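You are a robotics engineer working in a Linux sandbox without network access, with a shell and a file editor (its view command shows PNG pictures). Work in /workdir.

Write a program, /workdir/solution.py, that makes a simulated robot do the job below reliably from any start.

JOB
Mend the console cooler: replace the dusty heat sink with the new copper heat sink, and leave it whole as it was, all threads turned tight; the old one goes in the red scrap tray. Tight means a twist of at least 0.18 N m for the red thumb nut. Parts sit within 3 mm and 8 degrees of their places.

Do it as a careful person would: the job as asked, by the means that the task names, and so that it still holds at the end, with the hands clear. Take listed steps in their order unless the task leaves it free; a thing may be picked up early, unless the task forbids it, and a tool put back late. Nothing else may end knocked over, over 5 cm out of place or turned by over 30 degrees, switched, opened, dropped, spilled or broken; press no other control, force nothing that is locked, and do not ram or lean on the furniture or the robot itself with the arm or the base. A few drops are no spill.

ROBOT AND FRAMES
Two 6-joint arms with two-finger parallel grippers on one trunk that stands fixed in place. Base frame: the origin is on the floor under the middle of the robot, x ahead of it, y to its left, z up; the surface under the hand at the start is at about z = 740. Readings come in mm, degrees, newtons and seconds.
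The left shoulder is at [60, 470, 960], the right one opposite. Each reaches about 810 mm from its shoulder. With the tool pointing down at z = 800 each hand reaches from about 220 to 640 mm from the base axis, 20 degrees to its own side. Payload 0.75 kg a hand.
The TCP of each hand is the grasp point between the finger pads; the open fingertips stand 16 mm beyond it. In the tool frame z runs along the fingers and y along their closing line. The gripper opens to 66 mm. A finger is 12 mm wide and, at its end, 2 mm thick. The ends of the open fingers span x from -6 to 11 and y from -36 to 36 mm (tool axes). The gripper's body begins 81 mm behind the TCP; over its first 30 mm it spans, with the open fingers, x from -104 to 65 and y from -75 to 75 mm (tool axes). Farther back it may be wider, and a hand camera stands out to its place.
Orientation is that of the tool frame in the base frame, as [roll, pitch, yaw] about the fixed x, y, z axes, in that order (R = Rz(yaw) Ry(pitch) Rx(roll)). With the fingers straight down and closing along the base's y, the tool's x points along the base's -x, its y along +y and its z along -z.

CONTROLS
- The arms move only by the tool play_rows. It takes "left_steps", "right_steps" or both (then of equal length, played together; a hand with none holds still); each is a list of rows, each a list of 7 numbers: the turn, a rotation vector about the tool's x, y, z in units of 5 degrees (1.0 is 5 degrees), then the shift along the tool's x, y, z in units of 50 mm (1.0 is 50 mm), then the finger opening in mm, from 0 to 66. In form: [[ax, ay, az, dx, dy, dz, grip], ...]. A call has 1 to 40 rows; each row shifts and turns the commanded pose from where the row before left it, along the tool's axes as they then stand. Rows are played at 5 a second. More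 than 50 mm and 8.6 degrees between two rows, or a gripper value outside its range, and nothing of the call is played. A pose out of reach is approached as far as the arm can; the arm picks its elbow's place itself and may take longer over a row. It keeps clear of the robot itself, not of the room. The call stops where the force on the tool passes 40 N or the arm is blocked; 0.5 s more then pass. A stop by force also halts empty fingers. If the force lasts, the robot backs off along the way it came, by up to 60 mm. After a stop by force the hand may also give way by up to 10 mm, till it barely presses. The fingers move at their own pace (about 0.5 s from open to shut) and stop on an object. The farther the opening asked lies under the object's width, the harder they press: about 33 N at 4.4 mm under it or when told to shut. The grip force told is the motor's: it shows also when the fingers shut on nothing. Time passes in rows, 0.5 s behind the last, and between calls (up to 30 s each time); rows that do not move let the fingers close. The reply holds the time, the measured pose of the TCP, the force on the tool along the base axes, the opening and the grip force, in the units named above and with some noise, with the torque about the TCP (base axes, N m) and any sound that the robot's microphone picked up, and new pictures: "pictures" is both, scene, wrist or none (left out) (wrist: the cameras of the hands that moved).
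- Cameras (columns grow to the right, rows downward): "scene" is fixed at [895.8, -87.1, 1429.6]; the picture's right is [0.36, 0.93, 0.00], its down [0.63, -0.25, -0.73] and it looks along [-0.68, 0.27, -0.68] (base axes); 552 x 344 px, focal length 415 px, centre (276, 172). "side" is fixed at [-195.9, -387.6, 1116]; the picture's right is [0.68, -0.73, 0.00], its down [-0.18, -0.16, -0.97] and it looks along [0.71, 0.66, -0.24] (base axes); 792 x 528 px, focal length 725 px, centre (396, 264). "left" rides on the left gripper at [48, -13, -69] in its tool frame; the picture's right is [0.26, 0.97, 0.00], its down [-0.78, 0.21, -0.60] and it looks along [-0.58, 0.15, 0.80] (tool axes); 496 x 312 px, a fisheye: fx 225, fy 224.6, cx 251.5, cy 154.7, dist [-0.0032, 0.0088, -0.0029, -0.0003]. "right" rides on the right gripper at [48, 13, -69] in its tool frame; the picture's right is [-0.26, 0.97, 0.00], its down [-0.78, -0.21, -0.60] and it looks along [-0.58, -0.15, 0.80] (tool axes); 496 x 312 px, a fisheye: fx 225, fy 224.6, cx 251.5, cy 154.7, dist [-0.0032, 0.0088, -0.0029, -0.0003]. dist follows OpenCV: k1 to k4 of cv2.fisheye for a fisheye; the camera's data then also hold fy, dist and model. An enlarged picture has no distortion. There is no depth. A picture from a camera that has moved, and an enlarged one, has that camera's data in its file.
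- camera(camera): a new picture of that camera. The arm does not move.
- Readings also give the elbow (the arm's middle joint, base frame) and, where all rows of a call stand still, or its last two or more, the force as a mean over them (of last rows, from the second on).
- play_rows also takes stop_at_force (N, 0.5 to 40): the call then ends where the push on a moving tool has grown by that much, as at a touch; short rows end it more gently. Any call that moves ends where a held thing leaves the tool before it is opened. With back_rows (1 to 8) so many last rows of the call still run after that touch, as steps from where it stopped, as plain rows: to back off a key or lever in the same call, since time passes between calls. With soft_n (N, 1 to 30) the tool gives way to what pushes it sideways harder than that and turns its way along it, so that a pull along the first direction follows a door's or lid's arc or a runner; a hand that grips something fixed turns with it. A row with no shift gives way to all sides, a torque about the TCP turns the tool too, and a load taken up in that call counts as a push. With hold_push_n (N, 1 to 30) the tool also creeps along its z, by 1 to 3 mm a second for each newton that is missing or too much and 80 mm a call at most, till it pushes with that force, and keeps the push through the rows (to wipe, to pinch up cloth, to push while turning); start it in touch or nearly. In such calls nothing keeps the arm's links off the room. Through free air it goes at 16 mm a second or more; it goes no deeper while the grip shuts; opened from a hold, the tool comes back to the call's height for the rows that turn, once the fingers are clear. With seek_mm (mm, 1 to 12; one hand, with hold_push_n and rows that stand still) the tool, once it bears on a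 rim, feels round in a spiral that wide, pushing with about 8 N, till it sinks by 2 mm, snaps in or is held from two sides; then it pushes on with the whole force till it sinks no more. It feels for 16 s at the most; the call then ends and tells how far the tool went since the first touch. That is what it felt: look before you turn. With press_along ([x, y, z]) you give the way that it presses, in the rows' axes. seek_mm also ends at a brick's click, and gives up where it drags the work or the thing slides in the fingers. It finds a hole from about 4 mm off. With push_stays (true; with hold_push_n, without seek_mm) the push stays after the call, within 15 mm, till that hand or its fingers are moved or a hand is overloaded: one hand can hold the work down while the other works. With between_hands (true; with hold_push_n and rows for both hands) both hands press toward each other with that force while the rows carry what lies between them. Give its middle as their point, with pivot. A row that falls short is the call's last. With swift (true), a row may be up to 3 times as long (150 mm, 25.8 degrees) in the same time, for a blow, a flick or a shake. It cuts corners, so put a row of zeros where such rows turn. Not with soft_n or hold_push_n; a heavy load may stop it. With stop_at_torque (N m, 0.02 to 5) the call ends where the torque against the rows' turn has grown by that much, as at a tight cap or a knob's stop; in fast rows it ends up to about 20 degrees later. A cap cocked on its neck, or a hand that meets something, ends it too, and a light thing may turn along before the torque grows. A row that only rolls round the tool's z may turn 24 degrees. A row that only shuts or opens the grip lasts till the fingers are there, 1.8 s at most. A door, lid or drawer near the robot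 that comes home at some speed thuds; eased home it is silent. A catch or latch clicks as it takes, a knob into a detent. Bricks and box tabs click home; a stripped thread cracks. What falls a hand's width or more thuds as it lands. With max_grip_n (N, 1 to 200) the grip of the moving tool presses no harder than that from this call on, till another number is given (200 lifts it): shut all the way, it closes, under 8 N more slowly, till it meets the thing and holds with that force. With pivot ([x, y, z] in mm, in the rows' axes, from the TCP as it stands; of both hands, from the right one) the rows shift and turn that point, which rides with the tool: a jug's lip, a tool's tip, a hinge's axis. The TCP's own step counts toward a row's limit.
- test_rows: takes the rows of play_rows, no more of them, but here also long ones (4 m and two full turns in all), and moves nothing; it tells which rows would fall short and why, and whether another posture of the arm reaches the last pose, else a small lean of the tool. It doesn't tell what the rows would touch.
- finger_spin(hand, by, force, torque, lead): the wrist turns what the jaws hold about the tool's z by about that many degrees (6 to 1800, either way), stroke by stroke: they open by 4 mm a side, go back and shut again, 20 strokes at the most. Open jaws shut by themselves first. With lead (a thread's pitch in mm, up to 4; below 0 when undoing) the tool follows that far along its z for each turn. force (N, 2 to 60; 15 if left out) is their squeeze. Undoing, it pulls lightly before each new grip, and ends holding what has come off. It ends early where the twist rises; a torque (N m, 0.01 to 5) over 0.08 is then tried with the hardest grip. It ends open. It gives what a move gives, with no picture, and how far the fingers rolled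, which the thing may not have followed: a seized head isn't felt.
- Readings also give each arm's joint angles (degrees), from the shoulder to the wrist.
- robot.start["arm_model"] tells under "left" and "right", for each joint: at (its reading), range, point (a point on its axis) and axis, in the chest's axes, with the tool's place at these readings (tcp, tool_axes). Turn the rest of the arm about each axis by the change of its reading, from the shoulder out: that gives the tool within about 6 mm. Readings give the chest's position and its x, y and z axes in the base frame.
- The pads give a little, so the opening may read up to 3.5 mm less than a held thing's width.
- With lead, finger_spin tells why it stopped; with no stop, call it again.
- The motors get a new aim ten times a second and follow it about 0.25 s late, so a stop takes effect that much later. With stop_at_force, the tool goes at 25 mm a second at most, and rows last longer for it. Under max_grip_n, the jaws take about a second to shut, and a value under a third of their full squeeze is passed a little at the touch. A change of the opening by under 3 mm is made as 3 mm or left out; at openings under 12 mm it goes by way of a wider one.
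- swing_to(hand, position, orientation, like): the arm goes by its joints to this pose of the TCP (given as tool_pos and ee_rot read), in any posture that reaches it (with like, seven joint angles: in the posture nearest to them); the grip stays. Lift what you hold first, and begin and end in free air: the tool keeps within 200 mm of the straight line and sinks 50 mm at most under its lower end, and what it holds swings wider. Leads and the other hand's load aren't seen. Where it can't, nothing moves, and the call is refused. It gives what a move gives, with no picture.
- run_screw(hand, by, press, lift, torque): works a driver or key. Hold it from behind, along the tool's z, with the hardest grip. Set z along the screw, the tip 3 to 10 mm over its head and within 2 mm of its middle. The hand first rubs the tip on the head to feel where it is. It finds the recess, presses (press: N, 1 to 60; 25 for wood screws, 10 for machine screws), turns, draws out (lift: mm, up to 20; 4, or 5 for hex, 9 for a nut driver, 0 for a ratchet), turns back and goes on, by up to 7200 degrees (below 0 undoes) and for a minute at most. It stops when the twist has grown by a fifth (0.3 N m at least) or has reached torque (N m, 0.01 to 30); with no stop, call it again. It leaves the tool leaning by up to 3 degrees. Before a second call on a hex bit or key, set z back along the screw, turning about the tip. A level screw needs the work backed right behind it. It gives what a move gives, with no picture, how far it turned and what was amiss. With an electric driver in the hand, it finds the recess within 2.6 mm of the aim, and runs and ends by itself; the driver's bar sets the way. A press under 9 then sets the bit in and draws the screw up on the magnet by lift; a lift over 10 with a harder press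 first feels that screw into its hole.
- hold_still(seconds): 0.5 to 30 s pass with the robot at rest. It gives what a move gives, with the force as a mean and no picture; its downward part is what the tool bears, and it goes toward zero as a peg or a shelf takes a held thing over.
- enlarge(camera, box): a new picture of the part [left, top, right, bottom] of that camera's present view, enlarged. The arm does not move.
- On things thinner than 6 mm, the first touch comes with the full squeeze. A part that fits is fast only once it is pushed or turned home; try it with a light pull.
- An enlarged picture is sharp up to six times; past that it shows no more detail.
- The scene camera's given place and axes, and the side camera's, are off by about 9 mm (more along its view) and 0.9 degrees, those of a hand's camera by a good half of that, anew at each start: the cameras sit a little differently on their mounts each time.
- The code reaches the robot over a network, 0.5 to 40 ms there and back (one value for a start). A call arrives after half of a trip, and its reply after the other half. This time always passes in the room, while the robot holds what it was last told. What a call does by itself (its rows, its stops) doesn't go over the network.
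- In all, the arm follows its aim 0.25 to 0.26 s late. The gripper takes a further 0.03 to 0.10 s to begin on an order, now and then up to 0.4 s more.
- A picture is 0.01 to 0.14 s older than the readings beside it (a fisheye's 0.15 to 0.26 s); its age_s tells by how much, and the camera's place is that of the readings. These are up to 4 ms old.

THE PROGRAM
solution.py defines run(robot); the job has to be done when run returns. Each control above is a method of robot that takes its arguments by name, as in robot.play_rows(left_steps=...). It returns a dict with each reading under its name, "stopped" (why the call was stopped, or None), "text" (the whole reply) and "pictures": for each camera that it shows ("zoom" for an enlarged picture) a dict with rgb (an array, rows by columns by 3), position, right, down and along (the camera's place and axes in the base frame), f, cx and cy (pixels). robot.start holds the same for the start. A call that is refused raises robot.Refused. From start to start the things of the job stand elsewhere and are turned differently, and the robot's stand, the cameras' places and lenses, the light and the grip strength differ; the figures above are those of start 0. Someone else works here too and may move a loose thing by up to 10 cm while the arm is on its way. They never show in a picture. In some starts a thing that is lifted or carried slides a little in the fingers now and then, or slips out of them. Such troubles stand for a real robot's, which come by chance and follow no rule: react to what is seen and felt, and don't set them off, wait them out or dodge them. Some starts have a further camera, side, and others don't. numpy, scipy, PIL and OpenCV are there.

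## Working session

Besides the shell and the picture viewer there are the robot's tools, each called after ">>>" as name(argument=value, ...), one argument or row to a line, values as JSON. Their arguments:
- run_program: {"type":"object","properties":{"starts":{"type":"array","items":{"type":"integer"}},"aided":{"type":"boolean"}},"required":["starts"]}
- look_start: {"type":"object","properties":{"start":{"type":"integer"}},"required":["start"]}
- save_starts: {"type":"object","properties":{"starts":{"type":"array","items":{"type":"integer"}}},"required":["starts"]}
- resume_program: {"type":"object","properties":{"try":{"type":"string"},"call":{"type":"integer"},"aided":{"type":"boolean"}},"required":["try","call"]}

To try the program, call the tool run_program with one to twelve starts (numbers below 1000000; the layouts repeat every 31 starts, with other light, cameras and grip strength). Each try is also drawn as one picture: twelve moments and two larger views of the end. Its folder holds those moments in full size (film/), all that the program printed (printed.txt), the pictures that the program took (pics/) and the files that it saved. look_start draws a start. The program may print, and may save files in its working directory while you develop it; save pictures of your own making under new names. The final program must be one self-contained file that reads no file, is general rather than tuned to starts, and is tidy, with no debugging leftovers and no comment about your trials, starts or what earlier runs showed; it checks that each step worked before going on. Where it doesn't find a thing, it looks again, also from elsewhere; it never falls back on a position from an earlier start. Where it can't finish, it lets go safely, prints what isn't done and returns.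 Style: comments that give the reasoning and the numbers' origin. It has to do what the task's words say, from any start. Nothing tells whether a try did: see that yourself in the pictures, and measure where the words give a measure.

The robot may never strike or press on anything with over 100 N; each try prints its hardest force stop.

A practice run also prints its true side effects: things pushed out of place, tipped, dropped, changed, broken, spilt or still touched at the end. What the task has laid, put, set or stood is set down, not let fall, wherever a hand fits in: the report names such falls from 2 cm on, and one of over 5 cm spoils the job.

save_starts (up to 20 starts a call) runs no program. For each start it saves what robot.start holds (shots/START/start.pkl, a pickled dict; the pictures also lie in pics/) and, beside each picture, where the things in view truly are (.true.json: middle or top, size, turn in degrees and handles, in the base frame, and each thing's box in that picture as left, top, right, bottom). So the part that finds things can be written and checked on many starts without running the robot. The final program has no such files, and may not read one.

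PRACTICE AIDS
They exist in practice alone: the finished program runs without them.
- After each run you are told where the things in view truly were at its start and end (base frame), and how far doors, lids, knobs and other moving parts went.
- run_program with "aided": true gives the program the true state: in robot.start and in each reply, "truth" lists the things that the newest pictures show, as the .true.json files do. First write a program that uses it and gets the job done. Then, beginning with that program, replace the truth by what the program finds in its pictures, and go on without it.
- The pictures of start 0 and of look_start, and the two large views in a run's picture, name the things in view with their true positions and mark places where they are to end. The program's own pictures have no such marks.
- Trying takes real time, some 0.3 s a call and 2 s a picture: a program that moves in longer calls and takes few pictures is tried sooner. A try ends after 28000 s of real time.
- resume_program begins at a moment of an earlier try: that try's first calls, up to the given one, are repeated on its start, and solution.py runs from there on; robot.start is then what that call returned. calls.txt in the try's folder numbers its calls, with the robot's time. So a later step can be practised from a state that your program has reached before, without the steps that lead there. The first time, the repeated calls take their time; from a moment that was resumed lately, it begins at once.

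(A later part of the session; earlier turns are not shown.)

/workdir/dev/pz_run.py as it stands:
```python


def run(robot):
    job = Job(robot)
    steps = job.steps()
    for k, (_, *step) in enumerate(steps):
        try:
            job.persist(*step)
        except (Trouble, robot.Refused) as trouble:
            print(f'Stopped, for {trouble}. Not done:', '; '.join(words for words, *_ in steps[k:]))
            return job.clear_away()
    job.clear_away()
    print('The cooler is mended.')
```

```bash
cd /workdir/dev; cat mk.sh; wc -l p*.py; cat e9.py x_dbg.py | head -150
```

```text
#!/bin/bash
# mk.sh files... : concatenates the solution's pieces and the extra files
cd /workdir/dev; cat $(LC_ALL=C ls p[0-9]*_*.py) pz_run.py "$@" > ../solution.py; python3 -m py_compile ../solution.py && wc -l ../solution.py
   10 p0_head.py
   57 p1_pose.py
  106 p2_shape.py
  196 p3_models.py
  172 p4_fit.py
   65 p4b_find.py
   52 p5_kin.py
  166 p6_arm.py
  384 p7_eyes.py
  122 p8_plan.py
  414 p9_job.py
   17 plot.py
   13 pz_run.py
 1774 total
RESUME=None
#RESUME#
def state(W): return dict(things=[(t.T,t.seated,t.spot) for t in W.things],arms=[(a.zeros,a.mount,a.lag,a.aim,a.grip,a.calibrated) for a in W.arms],arm=W.arms.index(W.arm),bare=W.bare,leaflet=W.leaflet)
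def restore(W,s):
    for t,v in zip(W.things,s['things']): t.T,t.seated,t.spot=v
    for a,v in zip(W.arms,s['arms']): a.zeros,a.mount,a.lag,a.aim,a.grip,a.calibrated=v
    W.arm=W.arms[s['arm']]; W.bare=s['bare']; W.leaflet=s['leaflet']; W.fixtures.append((leaflet_shape(),W.leaflet))
def run(robot):
    import zlib,base64
    robot=Spy(robot); t0=time.process_time(); first=None; n0=0
    if RESUME:
        first,n0,s,pics=pickle.loads(zlib.decompress(base64.b64decode(RESUME)))
        robot.start=dict(robot.start,pictures={k:dict(p,rgb=np.zeros(p['rgb'],np.uint8)) for k,p in pics.items()})
    S={'pics':{k:dict(p,rgb=np.asarray(p['rgb']).shape) for k,p in robot.start['pictures'].items()}}
    W=Job(robot)
    if RESUME: restore(W,s)
    try:
        for name,*step in W.steps():
            if first and name!=first: continue
            first=None
            if W.arm: S[name]=(n0+len(LOG),pickle.loads(pickle.dumps(state(W))))
            say('STEP',name); W.persist(*step)
        W.clear_away(); print('done')
    except Exception: print(name); print(traceback.format_exc()[-300:]); say(traceback.format_exc())
    finally: dump(W); pickle.dump(S,open('states.pkl','wb')); print('cpu',time.process_time()-t0)

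# ---- development only: logging round the real classes ----
import pickle, time, traceback
np.set_printoptions(precision=2, suppress=True, linewidth=170)
LOG=[]; TRUTH={}; PICS=[]; FITS=[]; NOW=[0]
class Spy:
    def __init__(s,robot): s.r=robot; s.start=robot.start; s.Refused=robot.Refused; s.n=0; s.keep(robot.start)
    def keep(s,out):
        NOW[0]=out.get('time',NOW[0])
        if out.get('truth'): TRUTH['now']=out['truth']
    def __getattr__(s,n):
        f=getattr(s.r,n)
        def g(**k):
            w0=time.time(); out=f(**k); s.keep(out); s.n+=1
            LOG.append(dict(wall=time.time()-w0,call=n,args=k,out={a:b for a,b in out.items() if a!='pictures'}))
            if out.get('pictures'): PICS.append((len(LOG),list(out['pictures'].values())[0]))
            extra=[l for l in out.get('text','').split('\n') if l and not l.startswith(('left_','right_','chest','time','left joints allow','right joints allow')) and n not in('enlarge','camera')]
            extra=[e for e in extra if 'joints allow' not in e]
            if extra or out.get('stopped'): say('   TEXT',out.get('stopped'),extra)
            return out
        return g
TXT=[]
def say(*a): TXT.append(' '.join(map(str,('%4d %5.0f'%(len(LOG),NOW[0]),)+a)))
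_fs=fit_shape
def fit_shape(view,shape,guess,frame,sigma,others=()):
    f=_fs(view,shape,guess,frame,sigma,others); f.dbg=(view,shape,f.T.copy(),others); RECENT.append(f); del RECENT[:-9]; return f
RECENT=[]
def note_fit(name,f,W):
    view,shape,T,others=f.dbg
    px=view.project(seen_edges(view,shape,T,others)[0]) if f.count else np.zeros((0,2))
    k=[i for i,(n,p) in enumerate(PICS) if p['rgb'] is view.raw][-1]
    FITS.append(dict(pic=k,name=name,share=f.share,px=px.astype(np.float32),T=T,pose=getattr(view,'pose',None),mount=W.arm.mount,opening=W.arm.opening)); return k
_vi=View.__init__
def _init(s,p): _vi(s,p); s.raw=p['rgb']
View.__init__=_init
_fit=Workplace.fit
def fit_(W,view,thing,guesses,sigma):
    f=_fit(W,view,thing,guesses,sigma); k=note_fit(thing.name,f,W)
    say('  fit p%d'%k,thing.name,'%.2f'%f.share,f.count,'moved',six(inv(guesses[0])@f.T).round(1)); return f
Workplace.fit=fit_
_cand=Workplace.candidates
def cand_(W,view,thing,*a):
    c=_cand(W,view,thing,*a); say('  cand p%d'%(len(PICS)-1),thing.name,[('%.2f'%s,int(T[0,3]),int(T[1,3])) for s,T in c]); return c
Workplace.candidates=cand_
_cal=Workplace.calibrate
def cal_(W):
    try: _cal(W)
    finally: say('calibrated',W.arm.side,W.arm.zeros,W.arm.mount[:3,3],'console',W.console.T[:3,3],'%.1f'%yaw_of(W.console.T))
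Workplace.calibrate=cal_
_sh=Workplace.see_held
def sh_(W,view):
    before=W.in_hand
    try: _sh(W,view)
    finally:
        f=max(RECENT[-3:] if W.held in (W.dusty,W.copper) else RECENT[-1:],key=lambda f:f.share); k=note_fit('held',f,W)
        say('  held p%d'%k,W.held.name,'%.2f'%f.share,f.count,'moved',six(inv(before)@W.in_hand).round(1))
Workplace.see_held=sh_
_low=Job.lower
def low_(W,T,hs):
    n=len(LOG); o=_low(W,T,hs); a=W.arm; rows=[]
    for l,h in zip(LOG[n:],hs):
        r=l['out']; R=shift(*r[a.side+'_tool_pos']); R[:3,:3]=Rotation.from_euler('xyz',r[a.side+'_ee_rot'],degrees=True).as_matrix()
        d=forward(a.side,joints(a.side,R)+a.zeros)[:3,3]-T[:3,3]; rows.append('%g:%.1f(%.1f,%.1f)%.0f'%(h,d[2],d[0],d[1],r[a.side+'_force'][2]))
    say('  lower',None if o is None else '%.1f'%o,' '.join(rows)); return o
Job.lower=low_
_plan=Planner.plan
def plan_(W,t,g):
    o=_plan(W,t,g); say('  plan',t.name,o[0].side,'lean %.0f'%(180-tilt_of(o[1])),o[2][:3,3].round(),'%.0f'%yaw_of(o[2]),o[3]); return o
Planner.plan=plan_
_sn=Job.see_nut
def sn_(W,n,*a):
    r=_sn(W,n,*a); say('  rise %.1f -> %.1f'%(r,W.rise_of(n))); return r
Job.see_nut=sn_
def dump(W):
    open('log.txt','w').write('\n'.join(TXT)+'\n')
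    for n,p in PICS: p['rgb']=cv2.imencode('.jpg',np.asarray(p['rgb']),[1,97,cv2.IMWRITE_JPEG_SAMPLING_FACTOR,cv2.IMWRITE_JPEG_SAMPLING_FACTOR_444])[1]
    pickle.dump(dict(log=LOG,pics=PICS,fits=FITS,bare=W.bare,things={t.name:t.T for t in W.things}),open('log.pkl','wb'))
_pl=Arm.play
def pl_(a,aims,**k):
    r=_pl(a,aims,**k)
    if 'max_grip_n' in k: say('  grip %.1f'%a.opening,a.reply[a.side+'_gripper_force'],a.reply[a.side+'_force'],a.tool[:3,3].round(1))
    elif a.grip==0 and len(aims)>8 and abs(a.read_q[5])>160 or 'stop_at_torque' in k: say('  rolled to %.0f'%a.read_q[5],a.opening,a.reply[a.side+'_wrist_torque'],a.reply[a.side+'_force'],a.tool[:3,3].round(1))
    return r
Arm.play=pl_
_go=Job.go
def go_(W,*p,**k):
    try: _go(W,*p,**k)
    finally:
        if k.get('free') is False: say('  lift miss',(W.arm.tool-p[-1])[:3,3].round(1),W.arm.reply[W.arm.side+'_force'],W.arm.opening)
Job.go=go_

_rec=Job.recover
def rec_(W,t):
    say('RECOVER',t,'|',truth_line()); return _rec(W,t)
_cl=Job.console_lifted
def cl_(W,n):
    r=_cl(W,n); say('  lifted',r); return r
Job.console_lifted=cl_
Job.recover=rec_
def truth_line():
    t=TRUTH.get('now') or []; t=t['things'] if isinstance(t,dict) else t
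    return '; '.join('%s %d %d %d y%d t%d'%(x['name'].split()[-1] if 'sink' not in x['name'] else x['name'][:6],*x['centre'],x['yaw'],x['tilt']) for x in t if 'centre' in x and 'leaflet' not in x['name'] and 'board' not in x['name'])
TW=[]
_tw=Arm.twist.fget
def tw_(a):
    r=_tw(a); TW.append('%.0f:%.2f'%(a.read_q[5],r)); return r
Arm.twist=property(tw_)
_tu=Job.twist_up
def tu_(W,n):
    try: return _tu(W,n)
    finally: say('  twist',n.name,*TW); TW.clear()
Job.twist_up=tu_
```

```bash
cd /workdir/dev; cat p0_head.py p1_pose.py p2_shape.py p3_models.py
```

```text
import itertools

import numpy as np
import cv2
from numpy.linalg import inv
from scipy import ndimage
from scipy.optimize import least_squares
from scipy.spatial import ConvexHull
from scipy.spatial.transform import Rotation


# ---------------------------------------------------------------------------
# Poses: 4 x 4 matrices, millimetres and degrees
# ---------------------------------------------------------------------------

def pose(xyz=(0, 0, 0), turn=(0, 0, 0)):
    """Pose from a position and a rotation vector."""
    T = np.eye(4)
    T[:3, :3] = Rotation.from_rotvec(np.array(turn, float), degrees=True).as_matrix()
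    T[:3, 3] = xyz
    return T


def shift(x=0.0, y=0.0, z=0.0):
    return pose((x, y, z))


def rot_x(angle):
    return pose(turn=(angle, 0, 0))


def rot_y(angle):
    return pose(turn=(0, angle, 0))


def rot_z(angle):
    return pose(turn=(0, 0, angle))


def apply(T, points):
    return np.asarray(points, float) @ T[:3, :3].T + T[:3, 3]


def turn_of(T):
    return Rotation.from_matrix(T[:3, :3]).as_rotvec(degrees=True)


def six(T):
    """Position and rotation vector in one row; pose(*np.split(row, 2)) undoes it."""
    return np.concatenate([T[:3, 3], turn_of(T)])


def yaw_of(T):
    return np.degrees(np.arctan2(T[1, 0] - T[0, 1], T[0, 0] + T[1, 1]))


def tilt_of(T):
    return np.degrees(np.arccos(np.clip(T[2, 2], -1, 1)))


def wrap(angle, period=360.0):
    return (angle + period / 2) % period - period / 2


def norm(v):
    return float(np.linalg.norm(v))


# ---------------------------------------------------------------------------
# Shapes: the edges that a camera can see, and the solids that hide them
# ---------------------------------------------------------------------------

class Shape:
    """A rigid thing: sample points on its edges, and its convex solids."""

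    def __init__(self, spacing):
        self.spacing = spacing
        self.points = np.zeros((0, 3))
        self.tangents = np.zeros((0, 3))
        self.solids = []        # (outward normals, offsets) of convex bodies
        self.corners = np.zeros((0, 3))
        self.posts = []         # upright cylinders: their outline depends on the view

    def _add(self, points, tangents):
        self.points = np.vstack([self.points, points])
        self.tangents = np.vstack([self.tangents, tangents])

    def line(self, a, b):
        a, b = np.array(a, float), np.array(b, float)
        count = max(1, round(norm(b - a) / self.spacing))
        along = (np.arange(count)[:, None] + 0.5) / count
        self._add(a + along * (b - a), np.tile((b - a) / norm(b - a), (count, 1)))

    def outline(self, corners, z):
        for a, b in zip(corners, np.roll(corners, -1, axis=0)):
            self.line((*a, z), (*b, z))

    def circle(self, x, y, z, radius):
        count = max(10, round(2 * np.pi * radius / self.spacing))
        a = (np.arange(count) + 0.5) * 2 * np.pi / count
        self._add(np.c_[x + radius * np.cos(a), y + radius * np.sin(a), np.full(count, z)],
                  np.c_[-np.sin(a), np.cos(a), np.zeros(count)])

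    def prism(self, corners, low, high):
        """All edges of an upright prism."""
        self.outline(corners, low)
        self.outline(corners, high)
        for corner in corners:
            self.line((*corner, low), (*corner, high))

    def solid(self, corners):
        planes = np.unique(np.round(ConvexHull(corners).equations, 5), axis=0)
        self.solids.append((planes[:, :3], planes[:, 3]))
        self.corners = np.vstack([self.corners, corners])

    def block(self, corners, low, high):
        self.solid([(*c, z) for c in corners for z in (low, high)])

    def box(self, corners, low, high):
        self.prism(corners, low, high)
        self.block(corners, low, high)

    def walls(self, outer, inner, high):
        for k in range(len(outer)):
            self.block([outer[k - 1], outer[k], inner[k], inner[k - 1]], 0, high)

    def post(self, x, y, radius, low, high):
        self.block(ngon(x, y, radius), low, high)
        self.posts.append((x, y, radius, low, high))

    def edges_from(self, eye):
        """Edge points and tangents, with the posts' outlines as seen from eye."""
        sides = Shape(self.spacing)
        for x, y, radius, low, high in self.posts:
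            dx, dy = eye[0] - x, eye[1] - y
            if np.hypot(dx, dy) > 2 * radius:
                for sign in (1, -1):
                    a = np.arctan2(dy, dx) + sign * np.arccos(radius / np.hypot(dx, dy))
                    foot = (x + radius * np.cos(a), y + radius * np.sin(a))
                    sides.line((*foot, low), (*foot, high))
        return np.vstack([self.points, sides.points]), np.vstack([self.tangents, sides.tangents])

    def hides(self, eye, points, grow):
        """Which of the points (own frame) lie behind the solids, these grown by grow."""
        hidden = np.zeros(len(points), bool)
        for normals, offsets in self.solids:
            at_point = points @ normals.T + offsets - grow
            at_eye = normals @ eye + offsets - grow
            with np.errstate(divide='ignore', invalid='ignore'):
                crossing = at_point / (at_point - at_eye)
            enter = np.where(at_point > 0, np.where(at_eye < 0, crossing, 2), 0).max(1)
            leave = np.where((at_point <= 0) & (at_eye > 0), crossing, 1).min(1)
            hidden |= enter < leave
        return hidden

    def distance(self, points):
        """About how far the nearest of the points (own frame) lies outside the solids."""
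        return min((points @ normals.T + offsets).max(1).min() for normals, offsets in self.solids)


def rect(x, y, size_x, size_y):
    return np.array([(x + i * size_x / 2, y + j * size_y / 2)
                     for i, j in ((-1, -1), (1, -1), (1, 1), (-1, 1))])


def square(size):
    return rect(0, 0, size, size)


def ngon(x, y, radius, count=12):
    a = np.arange(count) * 2 * np.pi / count
    return np.c_[x + radius * np.cos(a), y + radius * np.sin(a)]


# ---------------------------------------------------------------------------
# The things of the job
#
# Sizes were measured in the hand cameras' pictures. Each thing's origin lies under its
# middle, at the level of its foot. The console's lies under the cooler, with x along the
# line of the two studs and y towards the four ports.
# ---------------------------------------------------------------------------

TABLE = 740.0               # height of the table's top; the job board lies on it
BOARD = TABLE + 12.0
STUD_X, STUD_TOP = 48.0, 98.0
THREAD = 5.9                # how far a nut rises till it is free; it then rests on the stud's tip
FIN_PITCH = 4.79


def console_shape():
    s = Shape(3.0)
    s.outline(rect(0, -5, 200, 150), 15)            # circuit board
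    s.block(rect(0, -5, 216, 166), 0, 14.8)
    s.outline(rect(0, -5, 216, 166.2), 21.4)        # the shell's rim
    s.outline(rect(0, -5, 207.6, 157.8), 21.4)
    s.walls(rect(0, -5, 216, 166), rect(0, -5, 208, 158), 21.2)
    for x in (-30, -10, 10, 30):                    # memory chips
        s.outline(rect(x, -57, 14.3, 10.3), 15.8)
    for x in (-74.85, -47.9, 47.9, 74.85):          # ports
        s.outline(rect(x, 61, 17.6, 16.2), 24.5)
        s.block(rect(x, 61, 17.6, 16.2), 15, 24.5)
    for x, ys in ((-85.9, (25, -30, -45)), (85.9, (30, 15, -45))):      # capacitors
        for y in ys:
            s.circle(x, y, 24.5, 3.65)
            s.block(ngon(x, y, 3.65), 15, 24.5)
    s.outline(square(61.1), 24.1)                   # the socket's frame and the processor in it
    s.walls(square(61.1), square(56), 24)
    s.outline(square(39.4), 16.7)
    s.outline(square(29.6), 18.1)
    for x in (-STUD_X, STUD_X):
        s.post(x, 0, 2.95, 20, STUD_TOP - 1.5)
        s.circle(x, 0, STUD_TOP, 2.0)
    return s


def sink_shape():
    s = Shape(1.5)
    s.block(square(54), 0, 32)
    s.outline(square(54), 0)
    for corner in square(54):
        s.line((*corner, 0), (*corner, 32))
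    for k in range(12):
        s.outline(rect((k - 5.5) * FIN_PITCH, 0, 1.36, 54), 32)
    return s


def collar_shape():
    s = Shape(1.5)
    s.box(square(54), 0, 12)
    s.circle(0, 0, 12, 22.2)
    for side in (1, -1):
        s.box(rect(side * 42.25, 0, 30.5, 19.7), 2.1, 12)
        s.circle(side * STUD_X, 0, 12, 3.7)
        s.post(side * 20.1, side * 20.1, 1.95, 12, 17.5)        # pins that hold the fan
    return s


def fan_shape():
    s = Shape(1.5)
    s.prism(square(50), 0, 15)
    s.block(square(50), 0, 14.2)
    for x, y in square(40.2):
        s.circle(x, y, 15, 2.5)
    s.circle(0, 0, 15, 23.8)
    s.circle(0, 0, 14.5, 8.55)                      # the sticker on the hub
    return s


def bar_shape():
    s = Shape(1.5)
    s.box(rect(0, 0, 117, 15.5), 0, 9)
    for x in (-STUD_X, STUD_X):
        s.circle(x, 0, 9, 3.8)
    return s


def nut_shape():
    """Its ridges stand only 0.3 mm off the mean circle, so it is taken as round."""
    s = Shape(0.7)
    for z, radius in ((15, 12.8), (4.5, 13.6), (15, 3.55)):
        s.circle(0, 0, z, radius)
    s.block(ngon(0, 0, 12.7, 24), 5, 15)
    return s


def tray_shape():
    s = Shape(3.0)
    for k in range(4):                              # the corners are round, so they are left out
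        for half, z in ((49.7, 26.5), (49.0, 0)):
            s.line(*apply(rot_z(90 * k), [(half, -40, z), (half, 40, z)]))
    s.block(square(97), 0, 4)
    s.walls(square(97), square(94), 26.3)
    return s


def board_shape():
    s = Shape(8.0)
    s.outline(rect(0, 0, 620, 240), 12)
    s.block(rect(0, 0, 620, 240), 0, 11.8)
    return s


def fingers_shape(opening):
    """The two fingers in the tool's frame, with the outline that the hand's camera sees."""
    s = Shape(1.0)
    for side in (1, -1):
        def at(x, outward, z):
            return x, side * (opening / 2 + outward), z

        s.line(at(-2.1, 0, 16), at(-19.8, 4.9, -34))
        s.line(at(-2.1, 0, 16), at(7.8, 0, 16))
        s.line(at(7.8, 2.0, 16), at(13.8, 15.0, -14))
        s.solid([at(-2.1, 0, 16), at(7.8, 0, 16), at(7.8, 2.0, 16), at(-2.1, 2.0, 16),
                 at(-19.8, 4.9, -34), at(17.8, 4.9, -34), at(17.8, 23.7, -34), at(-10, 23.7, -34)])
    return s


def hand_shape(opening, lens):
    """All of the hand that could touch something: fingers, body (as given) and camera."""
    s = fingers_shape(opening)
    s.block(rect(-19.5, 0, 169, 150), -200, -81)
    s.block(rect(lens[0], lens[1], 44, 44), -81, lens[2] + 6)
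    return s


def stand_shape():
    """The robot's own stand: a slab that may overhang the table, and the arms' feet on it."""
    s = Shape(10.0)
    s.box(rect(0, 0, 384, 1200), 770, 833)
    for y in (-470, 470):
        s.box(ngon(60, y, 80), 833, 905)
    return s


def leaflet_shape():
    """The leaflet on its prop, leaning back from the middle of its foot."""
    s = Shape(10.0)
    s.solid([(x, y, z) for x in (-215, 215) for y, z in ((0, 0), (195, 0), (175, 265))])
    for x in (-215, 215):
        s.line((x, 0, 0), (x, 175, 265))
    return s


class Thing:
    """Something on the table, and what is known of its place.

    size:   of its bounding box; the fingers close along its y.
    colour: of its top, as log(red / green), log(blue / green) and log(brightness).
    period: the turn about z after which it looks the same.
    tips:   the fingertips' height over its foot. They stay clear of the part beneath, though the
            hand be 3 mm low; on a heat sink the camera then clears the studs.
    seat:   its place in the console.
    marks:  the points of it that have to meet their mates: holes, or corners.
    entry:  how far over the seat these first meet.
    """

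    def __init__(self, name, shape, size, colour, period, tips=0.0, seat=None, marks=(), entry=0.0):
        self.name, self.shape, self.size, self.colour = name, shape, np.array(size, float), colour
        self.period, self.tips, self.seat, self.entry = period, tips, seat, entry
        self.least = 0.35 if period == 1 else 0.5   # share of its edges that a fit has to find
        self.marks = np.array([(*mark, 0.0) for mark in marks])
        self.T = None           # its pose, once it is found
        self.seated = False     # it sits in the console and moves with it
        self.spot = None        # the place kept free to lay it down
        self.askew = False      # it may lie at any height, and not flat

    def corners(self):
        return np.array([(*c, z) for c in rect(0, 0, *self.size[:2]) for z in (0, self.size[2])])


def make_things():
    red, holes = (1.1, -0.15, 3.9), [(-STUD_X, 0), (STUD_X, 0)]
    sinks = [Thing(name, sink_shape(), (54, 54, 32), colour, 180, 22, shift(z=19), square(54), 5)
             for name, colour in (('dusty heat sink', (0.2, -0.18, 3.7)),
                                  ('copper heat sink', (0.48, -0.33, 4.2)))]
    nuts = [Thing(name, nut_shape(), (27, 27, 15), red, 1, 3, shift(x, 0, 87), [(0, 0)], 11)
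            for name, x in (('first thumb nut', -STUD_X), ('second thumb nut', STUD_X))]
    return [
        Thing('job board', board_shape(), (620, 240, 12), (0.09, -0.03, 4.9), 180),
        Thing('console', console_shape(), (216, 176, 18.2), (-0.45, 0.28, 4.2), 360),
        Thing('scrap tray', tray_shape(), (100, 100, 26.5), red, 90),
        *sinks,
        Thing('air collar', collar_shape(), (115, 54, 12), (-0.38, 0.42, 4.4), 180,
              5, shift(z=51), holes, 45),
        Thing('fan', fan_shape(), (50, 50, 15), (0.04, -0.07, 3.2), 90,
              6, shift(z=63), [(20, 20), (-20, -20)], 8),
        Thing('clamp bar', bar_shape(), (117, 16, 9), (0.04, -0.04, 4.8), 180,
              3.5, shift(z=78), holes, 20),
        *nuts]
```

```bash
cd /workdir/dev; cat p4_fit.py p4b_find.py p5_kin.py p6_arm.py
```

```text
# ---------------------------------------------------------------------------
# Pictures, and fitting a shape's edges to them
# ---------------------------------------------------------------------------

class View:
    """One picture with its lens. Camera axes: x right, y down, z along the view."""

    def __init__(self, picture):
        self.rgb = np.asarray(picture['rgb'])[..., :3]
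        self.f, self.centre = picture['f'], np.array([picture['cx'], picture['cy']]) - 0.5
        self.dist = picture.get('dist')
        self.told = np.eye(4)
        self.told[:3, :3] = Rotation.from_matrix(
            np.c_[picture['right'], picture['down'], picture['along']]).as_matrix()
        self.told[:3, 3] = picture['position']
        self.smooth = cv2.GaussianBlur(self.rgb.astype(np.float32), (0, 0), 0.6)

    def project(self, points):
        if self.dist is None:
            return self.centre + self.f * points[..., :2] / np.maximum(points[..., 2:], 1e-3)
        side = np.maximum(np.hypot(points[..., 0], points[..., 1]), 1e-9)
        angle = np.arctan2(side, points[..., 2])
        radius = angle * (1 + sum(k * angle ** (2 * i + 2) for i, k in enumerate(self.dist)))
        return self.centre + self.f * points[..., :2] * (radius / side)[..., None]

    def rays(self, pixels):
        flat = (np.asarray(pixels, float) - self.centre) / self.f
        if self.dist is None:
            return np.concatenate([flat, np.ones_like(flat[..., :1])], -1)
        radius = np.maximum(np.linalg.norm(flat, axis=-1, keepdims=True), 1e-9)
        angle = radius / (1 + sum(k * radius ** (2 * i + 2) for i, k in enumerate(self.dist)))
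        return np.concatenate([flat / radius * np.sin(angle), np.cos(angle)], -1)

    def shows(self, points, margin=4):
        pixels = self.project(points)
        size = np.array(self.rgb.shape[1::-1])
        return (points[..., 2] > 5) & ((pixels > margin) & (pixels < size - 1 - margin)).all(-1)


def sample(image, pixels):
    pixels = pixels.astype(np.float32)
    return cv2.remap(image, pixels[..., 0], pixels[..., 1], cv2.INTER_LINEAR,
                     borderMode=cv2.BORDER_REPLICATE)


def seen_edges(view, shape, T, others):
    """The shape's edge points and tangents that the view shows, in camera axes."""
    eye = inv(T)[:3, 3]
    points, tangents = shape.edges_from(eye)
    keep = view.shows(apply(T, points)) & ~shape.hides(eye, points, -0.15)
    points = apply(T, points)
    for other, place, grow in others:
        back = inv(place)
        keep &= ~other.hides(back[:3, 3], apply(back, points), grow)
    return points[keep], tangents[keep] @ T[:3, :3].T, keep


class Crossings:
    """The picture's edges along the normals of a shape's projected edge points."""

    STEP = 0.5      # pixels between samples of a normal

    def __init__(self, view, points, tangents, frame, reach):
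        pixels = view.project(points)
        along = view.project(points + 0.05 * tangents) - pixels
        along /= np.maximum(np.linalg.norm(along, axis=1, keepdims=True), 1e-9)
        normal = along[:, ::-1] * (1, -1)
        # Pixels that each point moves along its normal per mm or degree of the frame.
        moves = [np.tile(axis, (len(points), 1)) for axis in frame[:3, :3].T]
        moves += [np.cross(np.radians(axis), points - frame[:3, 3]) for axis in frame[:3, :3].T]
        self.slope = np.stack([((view.project(points + 0.02 * m) - pixels) * normal).sum(1) / 0.02
                               for m in moves], 1)
        self.offsets = np.arange(-reach, reach + 0.1, self.STEP)
        lines = pixels[:, None] + self.offsets[None, :, None] * normal[:, None]
        profile = sum(sample(view.smooth, lines + t * along[:, None]) for t in range(-2, 3)) / 5
        change = np.linalg.norm(ndimage.gaussian_filter1d(profile, 1.3, axis=1, order=1), axis=2)
        change /= self.STEP
        left, mid, right = change[:, :-2], change[:, 1:-1], change[:, 2:]
        peak = (mid > left) & (mid >= right)
        fine = 0.5 * (left - right) / np.minimum(left - 2 * mid + right, -1e-9)
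        self.where = self.offsets[1:-1] + self.STEP * np.clip(fine, -0.5, 0.5)
        # Contrast is taken relative to the brightness, so that dark parts count as well. Grain
        # gives about 0.01 a pixel, a clear edge 0.1 and more.
        contrast = mid / (profile[:, 1:-1].mean(2) + 40)
        self.strength = np.where(peak, contrast ** 2 / (contrast ** 2 + 0.04 ** 2), 0)

    def scores(self, steps, width):
        """How well the edges agree after each of the steps, blurred by width pixels."""
        table = self.strength.copy()
        for k in range(1, int(2.5 * width / self.STEP) + 1):
            faded = self.strength * np.exp(-0.5 * (k * self.STEP / width) ** 2)
            table[:, k:] = np.maximum(table[:, k:], faded[:, :-k])
            table[:, :-k] = np.maximum(table[:, :-k], faded[:, k:])
        table[:, 0] = table[:, -1] = 0
        column = np.rint((steps @ self.slope.T - self.offsets[1]) / self.STEP).astype(int)
        return table[np.arange(len(table)), np.clip(column, 0, table.shape[1] - 1)].sum(1)

    def nearest(self, step, width):
        """For each point its best edge near where the step takes it, and that edge's weight."""
        miss = self.where - (self.slope @ step)[:, None]
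        weight = self.strength * np.exp(-0.5 * (miss / width) ** 2)
        rows, best = np.arange(len(miss)), weight.argmax(1)
        return self.where[rows, best], weight[rows, best]


class Fit:
    """A fitted pose, and the share of its seen edge points that were found."""

    def __init__(self, T, share=0.0, count=0):
        self.T, self.share, self.count = T, share, count


def fit_shape(view, shape, guess, frame, sigma, others=()):
    """Pose of the shape in camera axes.

    The guess is taken to be off by sigma: three shifts along, and three turns about, the
    axes of frame. Others lists (shape, pose, grow) of what may stand in front. A random
    search on ever sharper edges finds the right neighbourhood, weighted least squares
    does the rest.
    """
    sigma = np.asarray(sigma, float)
    random = np.random.default_rng(0)
    total = np.zeros(6)

    def placed(step):
        return frame @ pose(step[:3], step[3:]) @ inv(frame) @ guess

    def look(reach):
        points, tangents, _ = seen_edges(view, shape, placed(total), others)
        if len(points) < 12:
            return None
        return Crossings(view, points, tangents, frame @ shift(*total[:3]), reach)

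    def settle(edges, step, widths):
        for width in widths:
            where, weight = edges.nearest(step, width)
            # Neighbouring points err together, so each counts as if off by 1.5 pixels.
            weighted = edges.slope.T * weight / 1.5 ** 2
            hessian = weighted @ edges.slope + np.diag(sigma ** -2)
            step = np.linalg.solve(hessian, weighted @ where - total / sigma ** 2)
        return step, weight

    edges = look(2)
    if edges is None:
        return Fit(guess)
    blur = float(np.median(np.linalg.norm(edges.slope * sigma, axis=1)))
    for share in (1.0, 0.4):
        edges = look(np.clip(3.5 * blur * share, 6, 70))
        if edges is None:
            return Fit(guess)
        scatter, steps = sigma * share, np.zeros((1, 6))
        width = max(0.35 * blur * share, 1.0)
        while True:
            steps = np.vstack([steps, steps[random.integers(len(steps), size=1500)]
                               + scatter * random.normal(size=(1500, 6))])
            score = edges.scores(steps, width) - (((total + steps) / sigma) ** 2).sum(1)
            steps = steps[np.argsort(-score)[:40]]
            if width <= 1.0:
                break
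            width, scatter = max(0.65 * width, 1.0), 0.55 * scatter
        steps = np.array([settle(edges, s, (2.5, 1.8, 1.3, 1.0))[0] for s in steps[::4]])
        total = total + steps[np.argmax(
            edges.scores(steps, 0.9) - (((total + steps) / sigma) ** 2).sum(1))]
    for _ in range(2):
        edges = look(5)
        if edges is None:
            return Fit(guess)
        step, weight = settle(edges, np.zeros(6), (1.2, 1.0, 0.9, 0.9))
        total = total + step
    return Fit(placed(total), float(weight.mean()), len(weight))


# ---------------------------------------------------------------------------
# Looking for a thing anywhere: the picture is laid flat and matched with the thing's top
# ---------------------------------------------------------------------------

class TopView:
    """A picture laid out on the plane z = 0 of a frame: rows along y, columns along x."""

    def __init__(self, view, frame, xs, ys, others=()):
        self.frame, self.xs, self.ys, self.mm = frame, xs, ys, xs[1] - xs[0]
        x, y = np.meshgrid(xs, ys)
        points = apply(inv(view.pose) @ frame, np.stack([x, y, 0 * x], -1))
        pixels = view.project(points)
        # The picture is smoothed to the grid's fineness, so that fine patterns don't alias.
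        fine = view.f * self.mm / max(abs((inv(frame) @ view.pose)[2, 3]), 50)
        self.rgb = sample(cv2.GaussianBlur(view.smooth, (0, 0), max(0.3 * fine, 0.3)), pixels)
        self.seen = view.shows(points)
        for shape, place, grow in others:
            self.seen[self.seen] = ~shape.hides(inv(place)[:3, 3],
                                                apply(inv(place), points[self.seen]), grow)
        dy, dx = [ndimage.gaussian_filter(self.rgb, (1, 1, 0), order=order) /
                  (self.rgb.mean(2, keepdims=True) + 40) for order in ((1, 0, 0), (0, 1, 0))]
        # An edge's direction is kept as a doubled angle, since its sense does not matter.
        field = ((dx + 1j * dy) ** 2).sum(2)
        self.edges = field / (np.abs(field) + 0.04 ** 2) * self.seen
        logs = np.log(cv2.GaussianBlur(self.rgb, (0, 0), 1.5) + 10)
        self.colour = np.stack([logs[..., 0] - logs[..., 1], logs[..., 2] - logs[..., 1],
                                logs.mean(2)], -1)

    def likeness(self, colour, spread=(0.17, 0.17, 0.8)):
        """From 0 to 1. Light and colour cast move a colour by about the spread."""
        return np.exp(-0.5 * (((self.colour - colour) / spread) ** 2).sum(2)) * self.seen

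    def matches(self, thing, count=3):
        """The likeliest poses of the thing, if its top lies in this plane, best first."""
        top = np.abs(thing.shape.points[:, 2] - thing.size[2]) < 3.5
        points, tangents = thing.shape.points[top], thing.shape.tangents[top]
        inside = np.mgrid[-0.45:0.45:12j, -0.45:0.45:12j, 1:1:1j].reshape(3, -1).T * thing.size
        half = int(norm(thing.size[:2]) / 2 / self.mm) + 3
        edges = ndimage.gaussian_filter(self.edges, 0.8).astype(np.complex64)
        maps = (edges.real.copy(), edges.imag.copy(), self.likeness(thing.colour).astype(np.float32))

        def gathered(image, where, weights):
            kernel = np.zeros((2 * half + 1,) * 2, np.float32)
            cells = np.rint(where[:, :2] / self.mm).astype(int) + half
            np.add.at(kernel, (cells[:, 1], cells[:, 0]), weights / len(where))
            return cv2.filter2D(image, -1, kernel, borderType=cv2.BORDER_CONSTANT)

        # Each step turns the thing's far end by about two cells.
        yaws = np.arange(0, min(thing.period, 180), min(np.degrees(2.0 / half), 6))
        best, best_yaw = np.zeros(self.seen.shape), np.zeros(self.seen.shape)
        for yaw in yaws:
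            turned, along = apply(rot_z(yaw), points), apply(rot_z(yaw), tangents)
            across = -(along[:, 0] + 1j * along[:, 1]) ** 2
            agree = gathered(maps[0], turned, across.real) + gathered(maps[1], turned, across.imag)
            score = (agree + 0.2) * (gathered(maps[2], apply(rot_z(yaw), inside), 1.0) + 0.03)
            best_yaw[score > best] = yaw
            best = np.maximum(best, score)
        poses = []
        for _ in range(count):
            row, column = np.unravel_index(best.argmax(), best.shape)
            poses.append((best[row, column], self.frame @ pose(
                (self.xs[column], self.ys[row], -thing.size[2]), (0, 0, best_yaw[row, column]))))
            cv2.circle(best, (int(column), int(row)), int(0.7 * min(thing.size[:2]) / self.mm) + 3, 0, -1)
        return poses


# ---------------------------------------------------------------------------
# The arms' geometry (lengths and ranges as robot.start["arm_model"] gives them)
# ---------------------------------------------------------------------------

SHOULDER = {'left': np.array([60.0, 470.0, 960.0]), 'right': np.array([60.0, -470.0, 960.0])}
UPPER_ARM, ELBOW_OFFSET, FOREARM, HAND = 300.0, 59.55, 300.0, 199.7


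def forward(side, q):
    """Tool pose for azimuth, shoulder, elbow, forearm roll, wrist pitch and tool roll."""
    T = shift(*SHOULDER[side]) @ rot_z(q[0]) @ rot_y(q[1]) @ shift(ELBOW_OFFSET, 0, UPPER_ARM)
    T = T @ rot_y(q[2] - 90) @ shift(FOREARM) @ rot_x(q[3]) @ rot_y(q[4]) @ rot_x(q[5])
    return T @ shift(HAND) @ rot_y(90)


def wrist_of(side, T):
    return T[:3, 3] - HAND * T[:3, 2] - SHOULDER[side]


def joints(side, T):
    """The joint angles, elbow up, that give the tool pose T."""
    wrist = wrist_of(side, T)
    upper, span = np.hypot(ELBOW_OFFSET, UPPER_ARM), norm(wrist)

    def angle(a, b, opposite):
        return np.degrees(np.arccos(np.clip((a * a + b * b - opposite ** 2) / (2 * a * b), -1, 1)))

    crank = np.degrees(np.arctan2(ELBOW_OFFSET, UPPER_ARM))
    azimuth = np.degrees(np.arctan2(wrist[1], wrist[0]))
    shoulder = np.degrees(np.arccos(wrist[2] / span)) - angle(span, upper, FOREARM) - crank
    elbow = 180 - angle(upper, FOREARM, span) + crank
    rest = inv(rot_z(azimuth) @ rot_y(shoulder + elbow - 90)) @ T @ rot_y(-90)
    return np.array([azimuth, shoulder, elbow,
                     *Rotation.from_matrix(rest[:3, :3]).as_euler('XYX', degrees=True)])


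def jacobian(side, q):
    """Shift (mm) and turn (degrees) of the TCP, in base axes, per degree of each joint."""
    here, columns = forward(side, q), []
    for step in 0.01 * np.eye(6):
        there = forward(side, q + step)
        columns.append(np.r_[there[:3, 3] - here[:3, 3], turn_of(there @ inv(here))] / 0.01)
    return np.array(columns).T


def between(A, B, share):
    """The pose that share of the way from A to B."""
    T = A @ pose(turn=share * turn_of(inv(A) @ B))
    T[:3, 3] = A[:3, 3] + share * (B[:3, 3] - A[:3, 3])
    return T


# ---------------------------------------------------------------------------
# One arm: moving it exactly in spite of friction and of wrong joint zeros
# ---------------------------------------------------------------------------

# Friction lets each joint trail its aim. Reading minus aim, in degrees, while the joint turns
# up (first row) and down (second row), as measured; each arm refines its own copy as it goes.
LAG = np.array([[-0.1, -0.25, -0.5, 0.0, -0.2, -0.1],
                [0.2, 1.25, 0.2, 0.3, 0.3, 0.3]])
OPEN = 66.0
# The joints' ranges. Wrist pitch is kept over 12 degrees: near 0 the two rolls line up and race.
LOWEST = np.array([-170, -100, 5, -150, 12, -169])
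HIGHEST = np.array([170, 69.5, 170, 150, 123, 169])
REACH = 595.0               # of the wrist from the shoulder; the robot stops at 597


class Trouble(Exception):
    """A step that did not work."""


class Lost(Trouble):
    """A thing is not where it should be."""

    def __init__(self, thing):
        super().__init__(f'the {thing.name} is not where it was')
        self.thing = thing


class Arm:
    def __init__(self, robot, side):
        self.robot, self.side = robot, side
        self.zeros = np.zeros(6)            # true joint angles minus read ones
        self.lag = LAG.copy()
        self.grip = OPEN
        self.calibrated = False
        self.take(robot.start)
        self.aim = self.read.copy()         # the commanded pose, from which the next row starts
        self.lens = View(robot.start['pictures'][side])
        self.mount = inv(self.read) @ self.lens.told

    def take(self, reply):
        self.reply = reply
        self.read = shift(*reply[self.side + '_tool_pos'])
        self.read[:3, :3] = Rotation.from_euler(
            'xyz', reply[self.side + '_ee_rot'], degrees=True).as_matrix()
        self.read_q = joints(self.side, self.read)
        self.opening = reply[self.side + '_opening']

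    @property
    def tool(self):
        return forward(self.side, self.read_q + self.zeros)

    @property
    def camera(self):
        return self.tool @ self.mount

    @property
    def push(self):
        """The upward force on the tool. Friction alone gives about 3 N while it sinks."""
        return self.reply[self.side + '_force'][2]

    @property
    def twist(self):
        """The torque against a rising roll, friction included.

        The last joint gives way by a degree for 0.14 N m. That and the torque reading are each
        off by about 0.04 N m, so their mean is taken.
        """
        return (0.14 * (joints(self.side, self.aim)[5] - self.read_q[5])
                - self.read[:3, 2] @ self.reply[self.side + '_wrist_torque']) / 2

    def reaches(self, T, spare=0.0):
        """Whether the pose can be taken, with spare mm of reach and degrees of roll left."""
        if norm(wrist_of(self.side, T)) > REACH + 5:
            return False
        q = joints(self.side, T) - self.zeros
        return (norm(wrist_of(self.side, forward(self.side, q))) < REACH - spare
                and (q > LOWEST).all() and (q < HIGHEST).all() and abs(q[5]) < HIGHEST[5] - spare)

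    def rolled(self, T, roll):
        """The pose turned about its z, so that the last joint reads roll."""
        return T @ rot_z(roll + self.zeros[5] - joints(self.side, T)[5])

    def within_reach(self, T):
        """The pose, drawn level towards the shoulder if it lies too far out."""
        x, y, z = wrist_of(self.side, T)
        excess = max(0.0, 1 - np.sqrt(REACH ** 2 - z * z) / np.hypot(x, y))
        return shift(-excess * x, -excess * y) @ T

    def play(self, aims, **options):
        """Plays rows through the aims: poses, or numbers that set the grip. True if all ran."""
        rows = []
        for aim in aims:
            if np.isscalar(aim):
                self.grip = float(aim)
                rows.append([0.0] * 6 + [self.grip])
                continue
            start, whole = self.aim, six(inv(self.aim) @ aim)
            pure_roll = norm(whole[:5]) < 1e-6
            count = int(max(norm(whole[:3]) / 49, norm(whole[3:]) / (23.9 if pure_roll else 8.5))) + 1
            for k in range(count):
                stage = between(start, aim, (k + 1) / count)
                step, self.aim = six(inv(self.aim) @ stage), stage
                rows.append([*(step[3:] / 5).tolist(), *(step[:3] / 50).tolist(), self.grip])
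        for k in range(0, len(rows), 40):
            self.take(self.robot.play_rows(**{self.side + '_steps': rows[k:k + 40]}, **options))
            if self.reply['stopped']:       # the robot then takes its reading as the aim
                self.aim = self.read.copy()
                return False
        return True

    def move(self, *poses, step=30.0, free=True, **options):
        """Moves the true tool along straight lines through the poses, step mm a row.

        Each joint's aim leads by its lag, so that the tool itself keeps to the line. A move
        through free air tells what the lags are.
        """
        here, q = self.tool, self.read_q
        lag = q - joints(self.side, self.aim)
        aims, run = [], np.zeros(6)
        for T in map(self.within_reach, poses):
            # The tool's roll goes by its joint, which cannot pass its stop.
            q0, q1 = joints(self.side, here), joints(self.side, T)
            count = int(max(norm(T[:3, 3] - here[:3, 3]) / step,
                            np.abs(q1 - q0).max() / min(7.0, step))) + 1
            for share in np.arange(1, count + 1) / count:
                stage = between(here @ rot_z(-q0[5]), T @ rot_z(-q1[5]), share)
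                wanted = joints(self.side, self.within_reach(stage))
                wanted[5] = q0[5] + share * (q1[5] - q0[5])
                change = wanted - self.zeros - q
                q = q + change
                run = np.where(run * change > 0, run + change, change)
                lag = np.where(np.abs(run) < 0.03, lag, np.where(run > 0, *self.lag))
                aims.append(forward(self.side, q - lag))
            here = T
        done = self.play(aims, **options)
        miss = np.where(np.abs(run) < 0.03, 0, self.read_q - q)
        if done and np.abs(miss).max() > 3:     # more than any lag: the robot has cut the aim short
            self.aim = self.read.copy()
            return False
        if done and free:
            self.lag += miss * np.where([run > 0, run < 0], 0.55, 0.25)
            self.lag = np.clip(self.lag, LAG - 1, LAG + 1)
        return done

    def rolls(self, start, end, step=23.8):
        """Aims that turn the last joint alone from one reading to the other."""
        base = self.aim @ rot_z(-joints(self.side, self.aim)[5])
        return [base @ rot_z(angle)
                for angle in np.linspace(start, end, int(abs(end - start) / step) + 2)[1:]]

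    def slack(self):
        """The aim that leaves each joint in the middle of its friction, pressing on nothing."""
        return forward(self.side, self.read_q - self.lag.mean(0))

    def picture(self, box=None):
        """A picture of the hand's camera, enlarged to the box. Its pose is the calibrated one."""
        # A picture is up to 0.26 s older than the readings, so the arm has to be at rest.
        self.take(self.robot.hold_still(seconds=0.5))
        if box is None:
            view = View(self.robot.camera(camera=self.side)['pictures'][self.side])
        else:
            view = View(self.robot.enlarge(camera=self.side, box=list(box))['pictures']['zoom'])
        view.pose = self.camera
        return view
```

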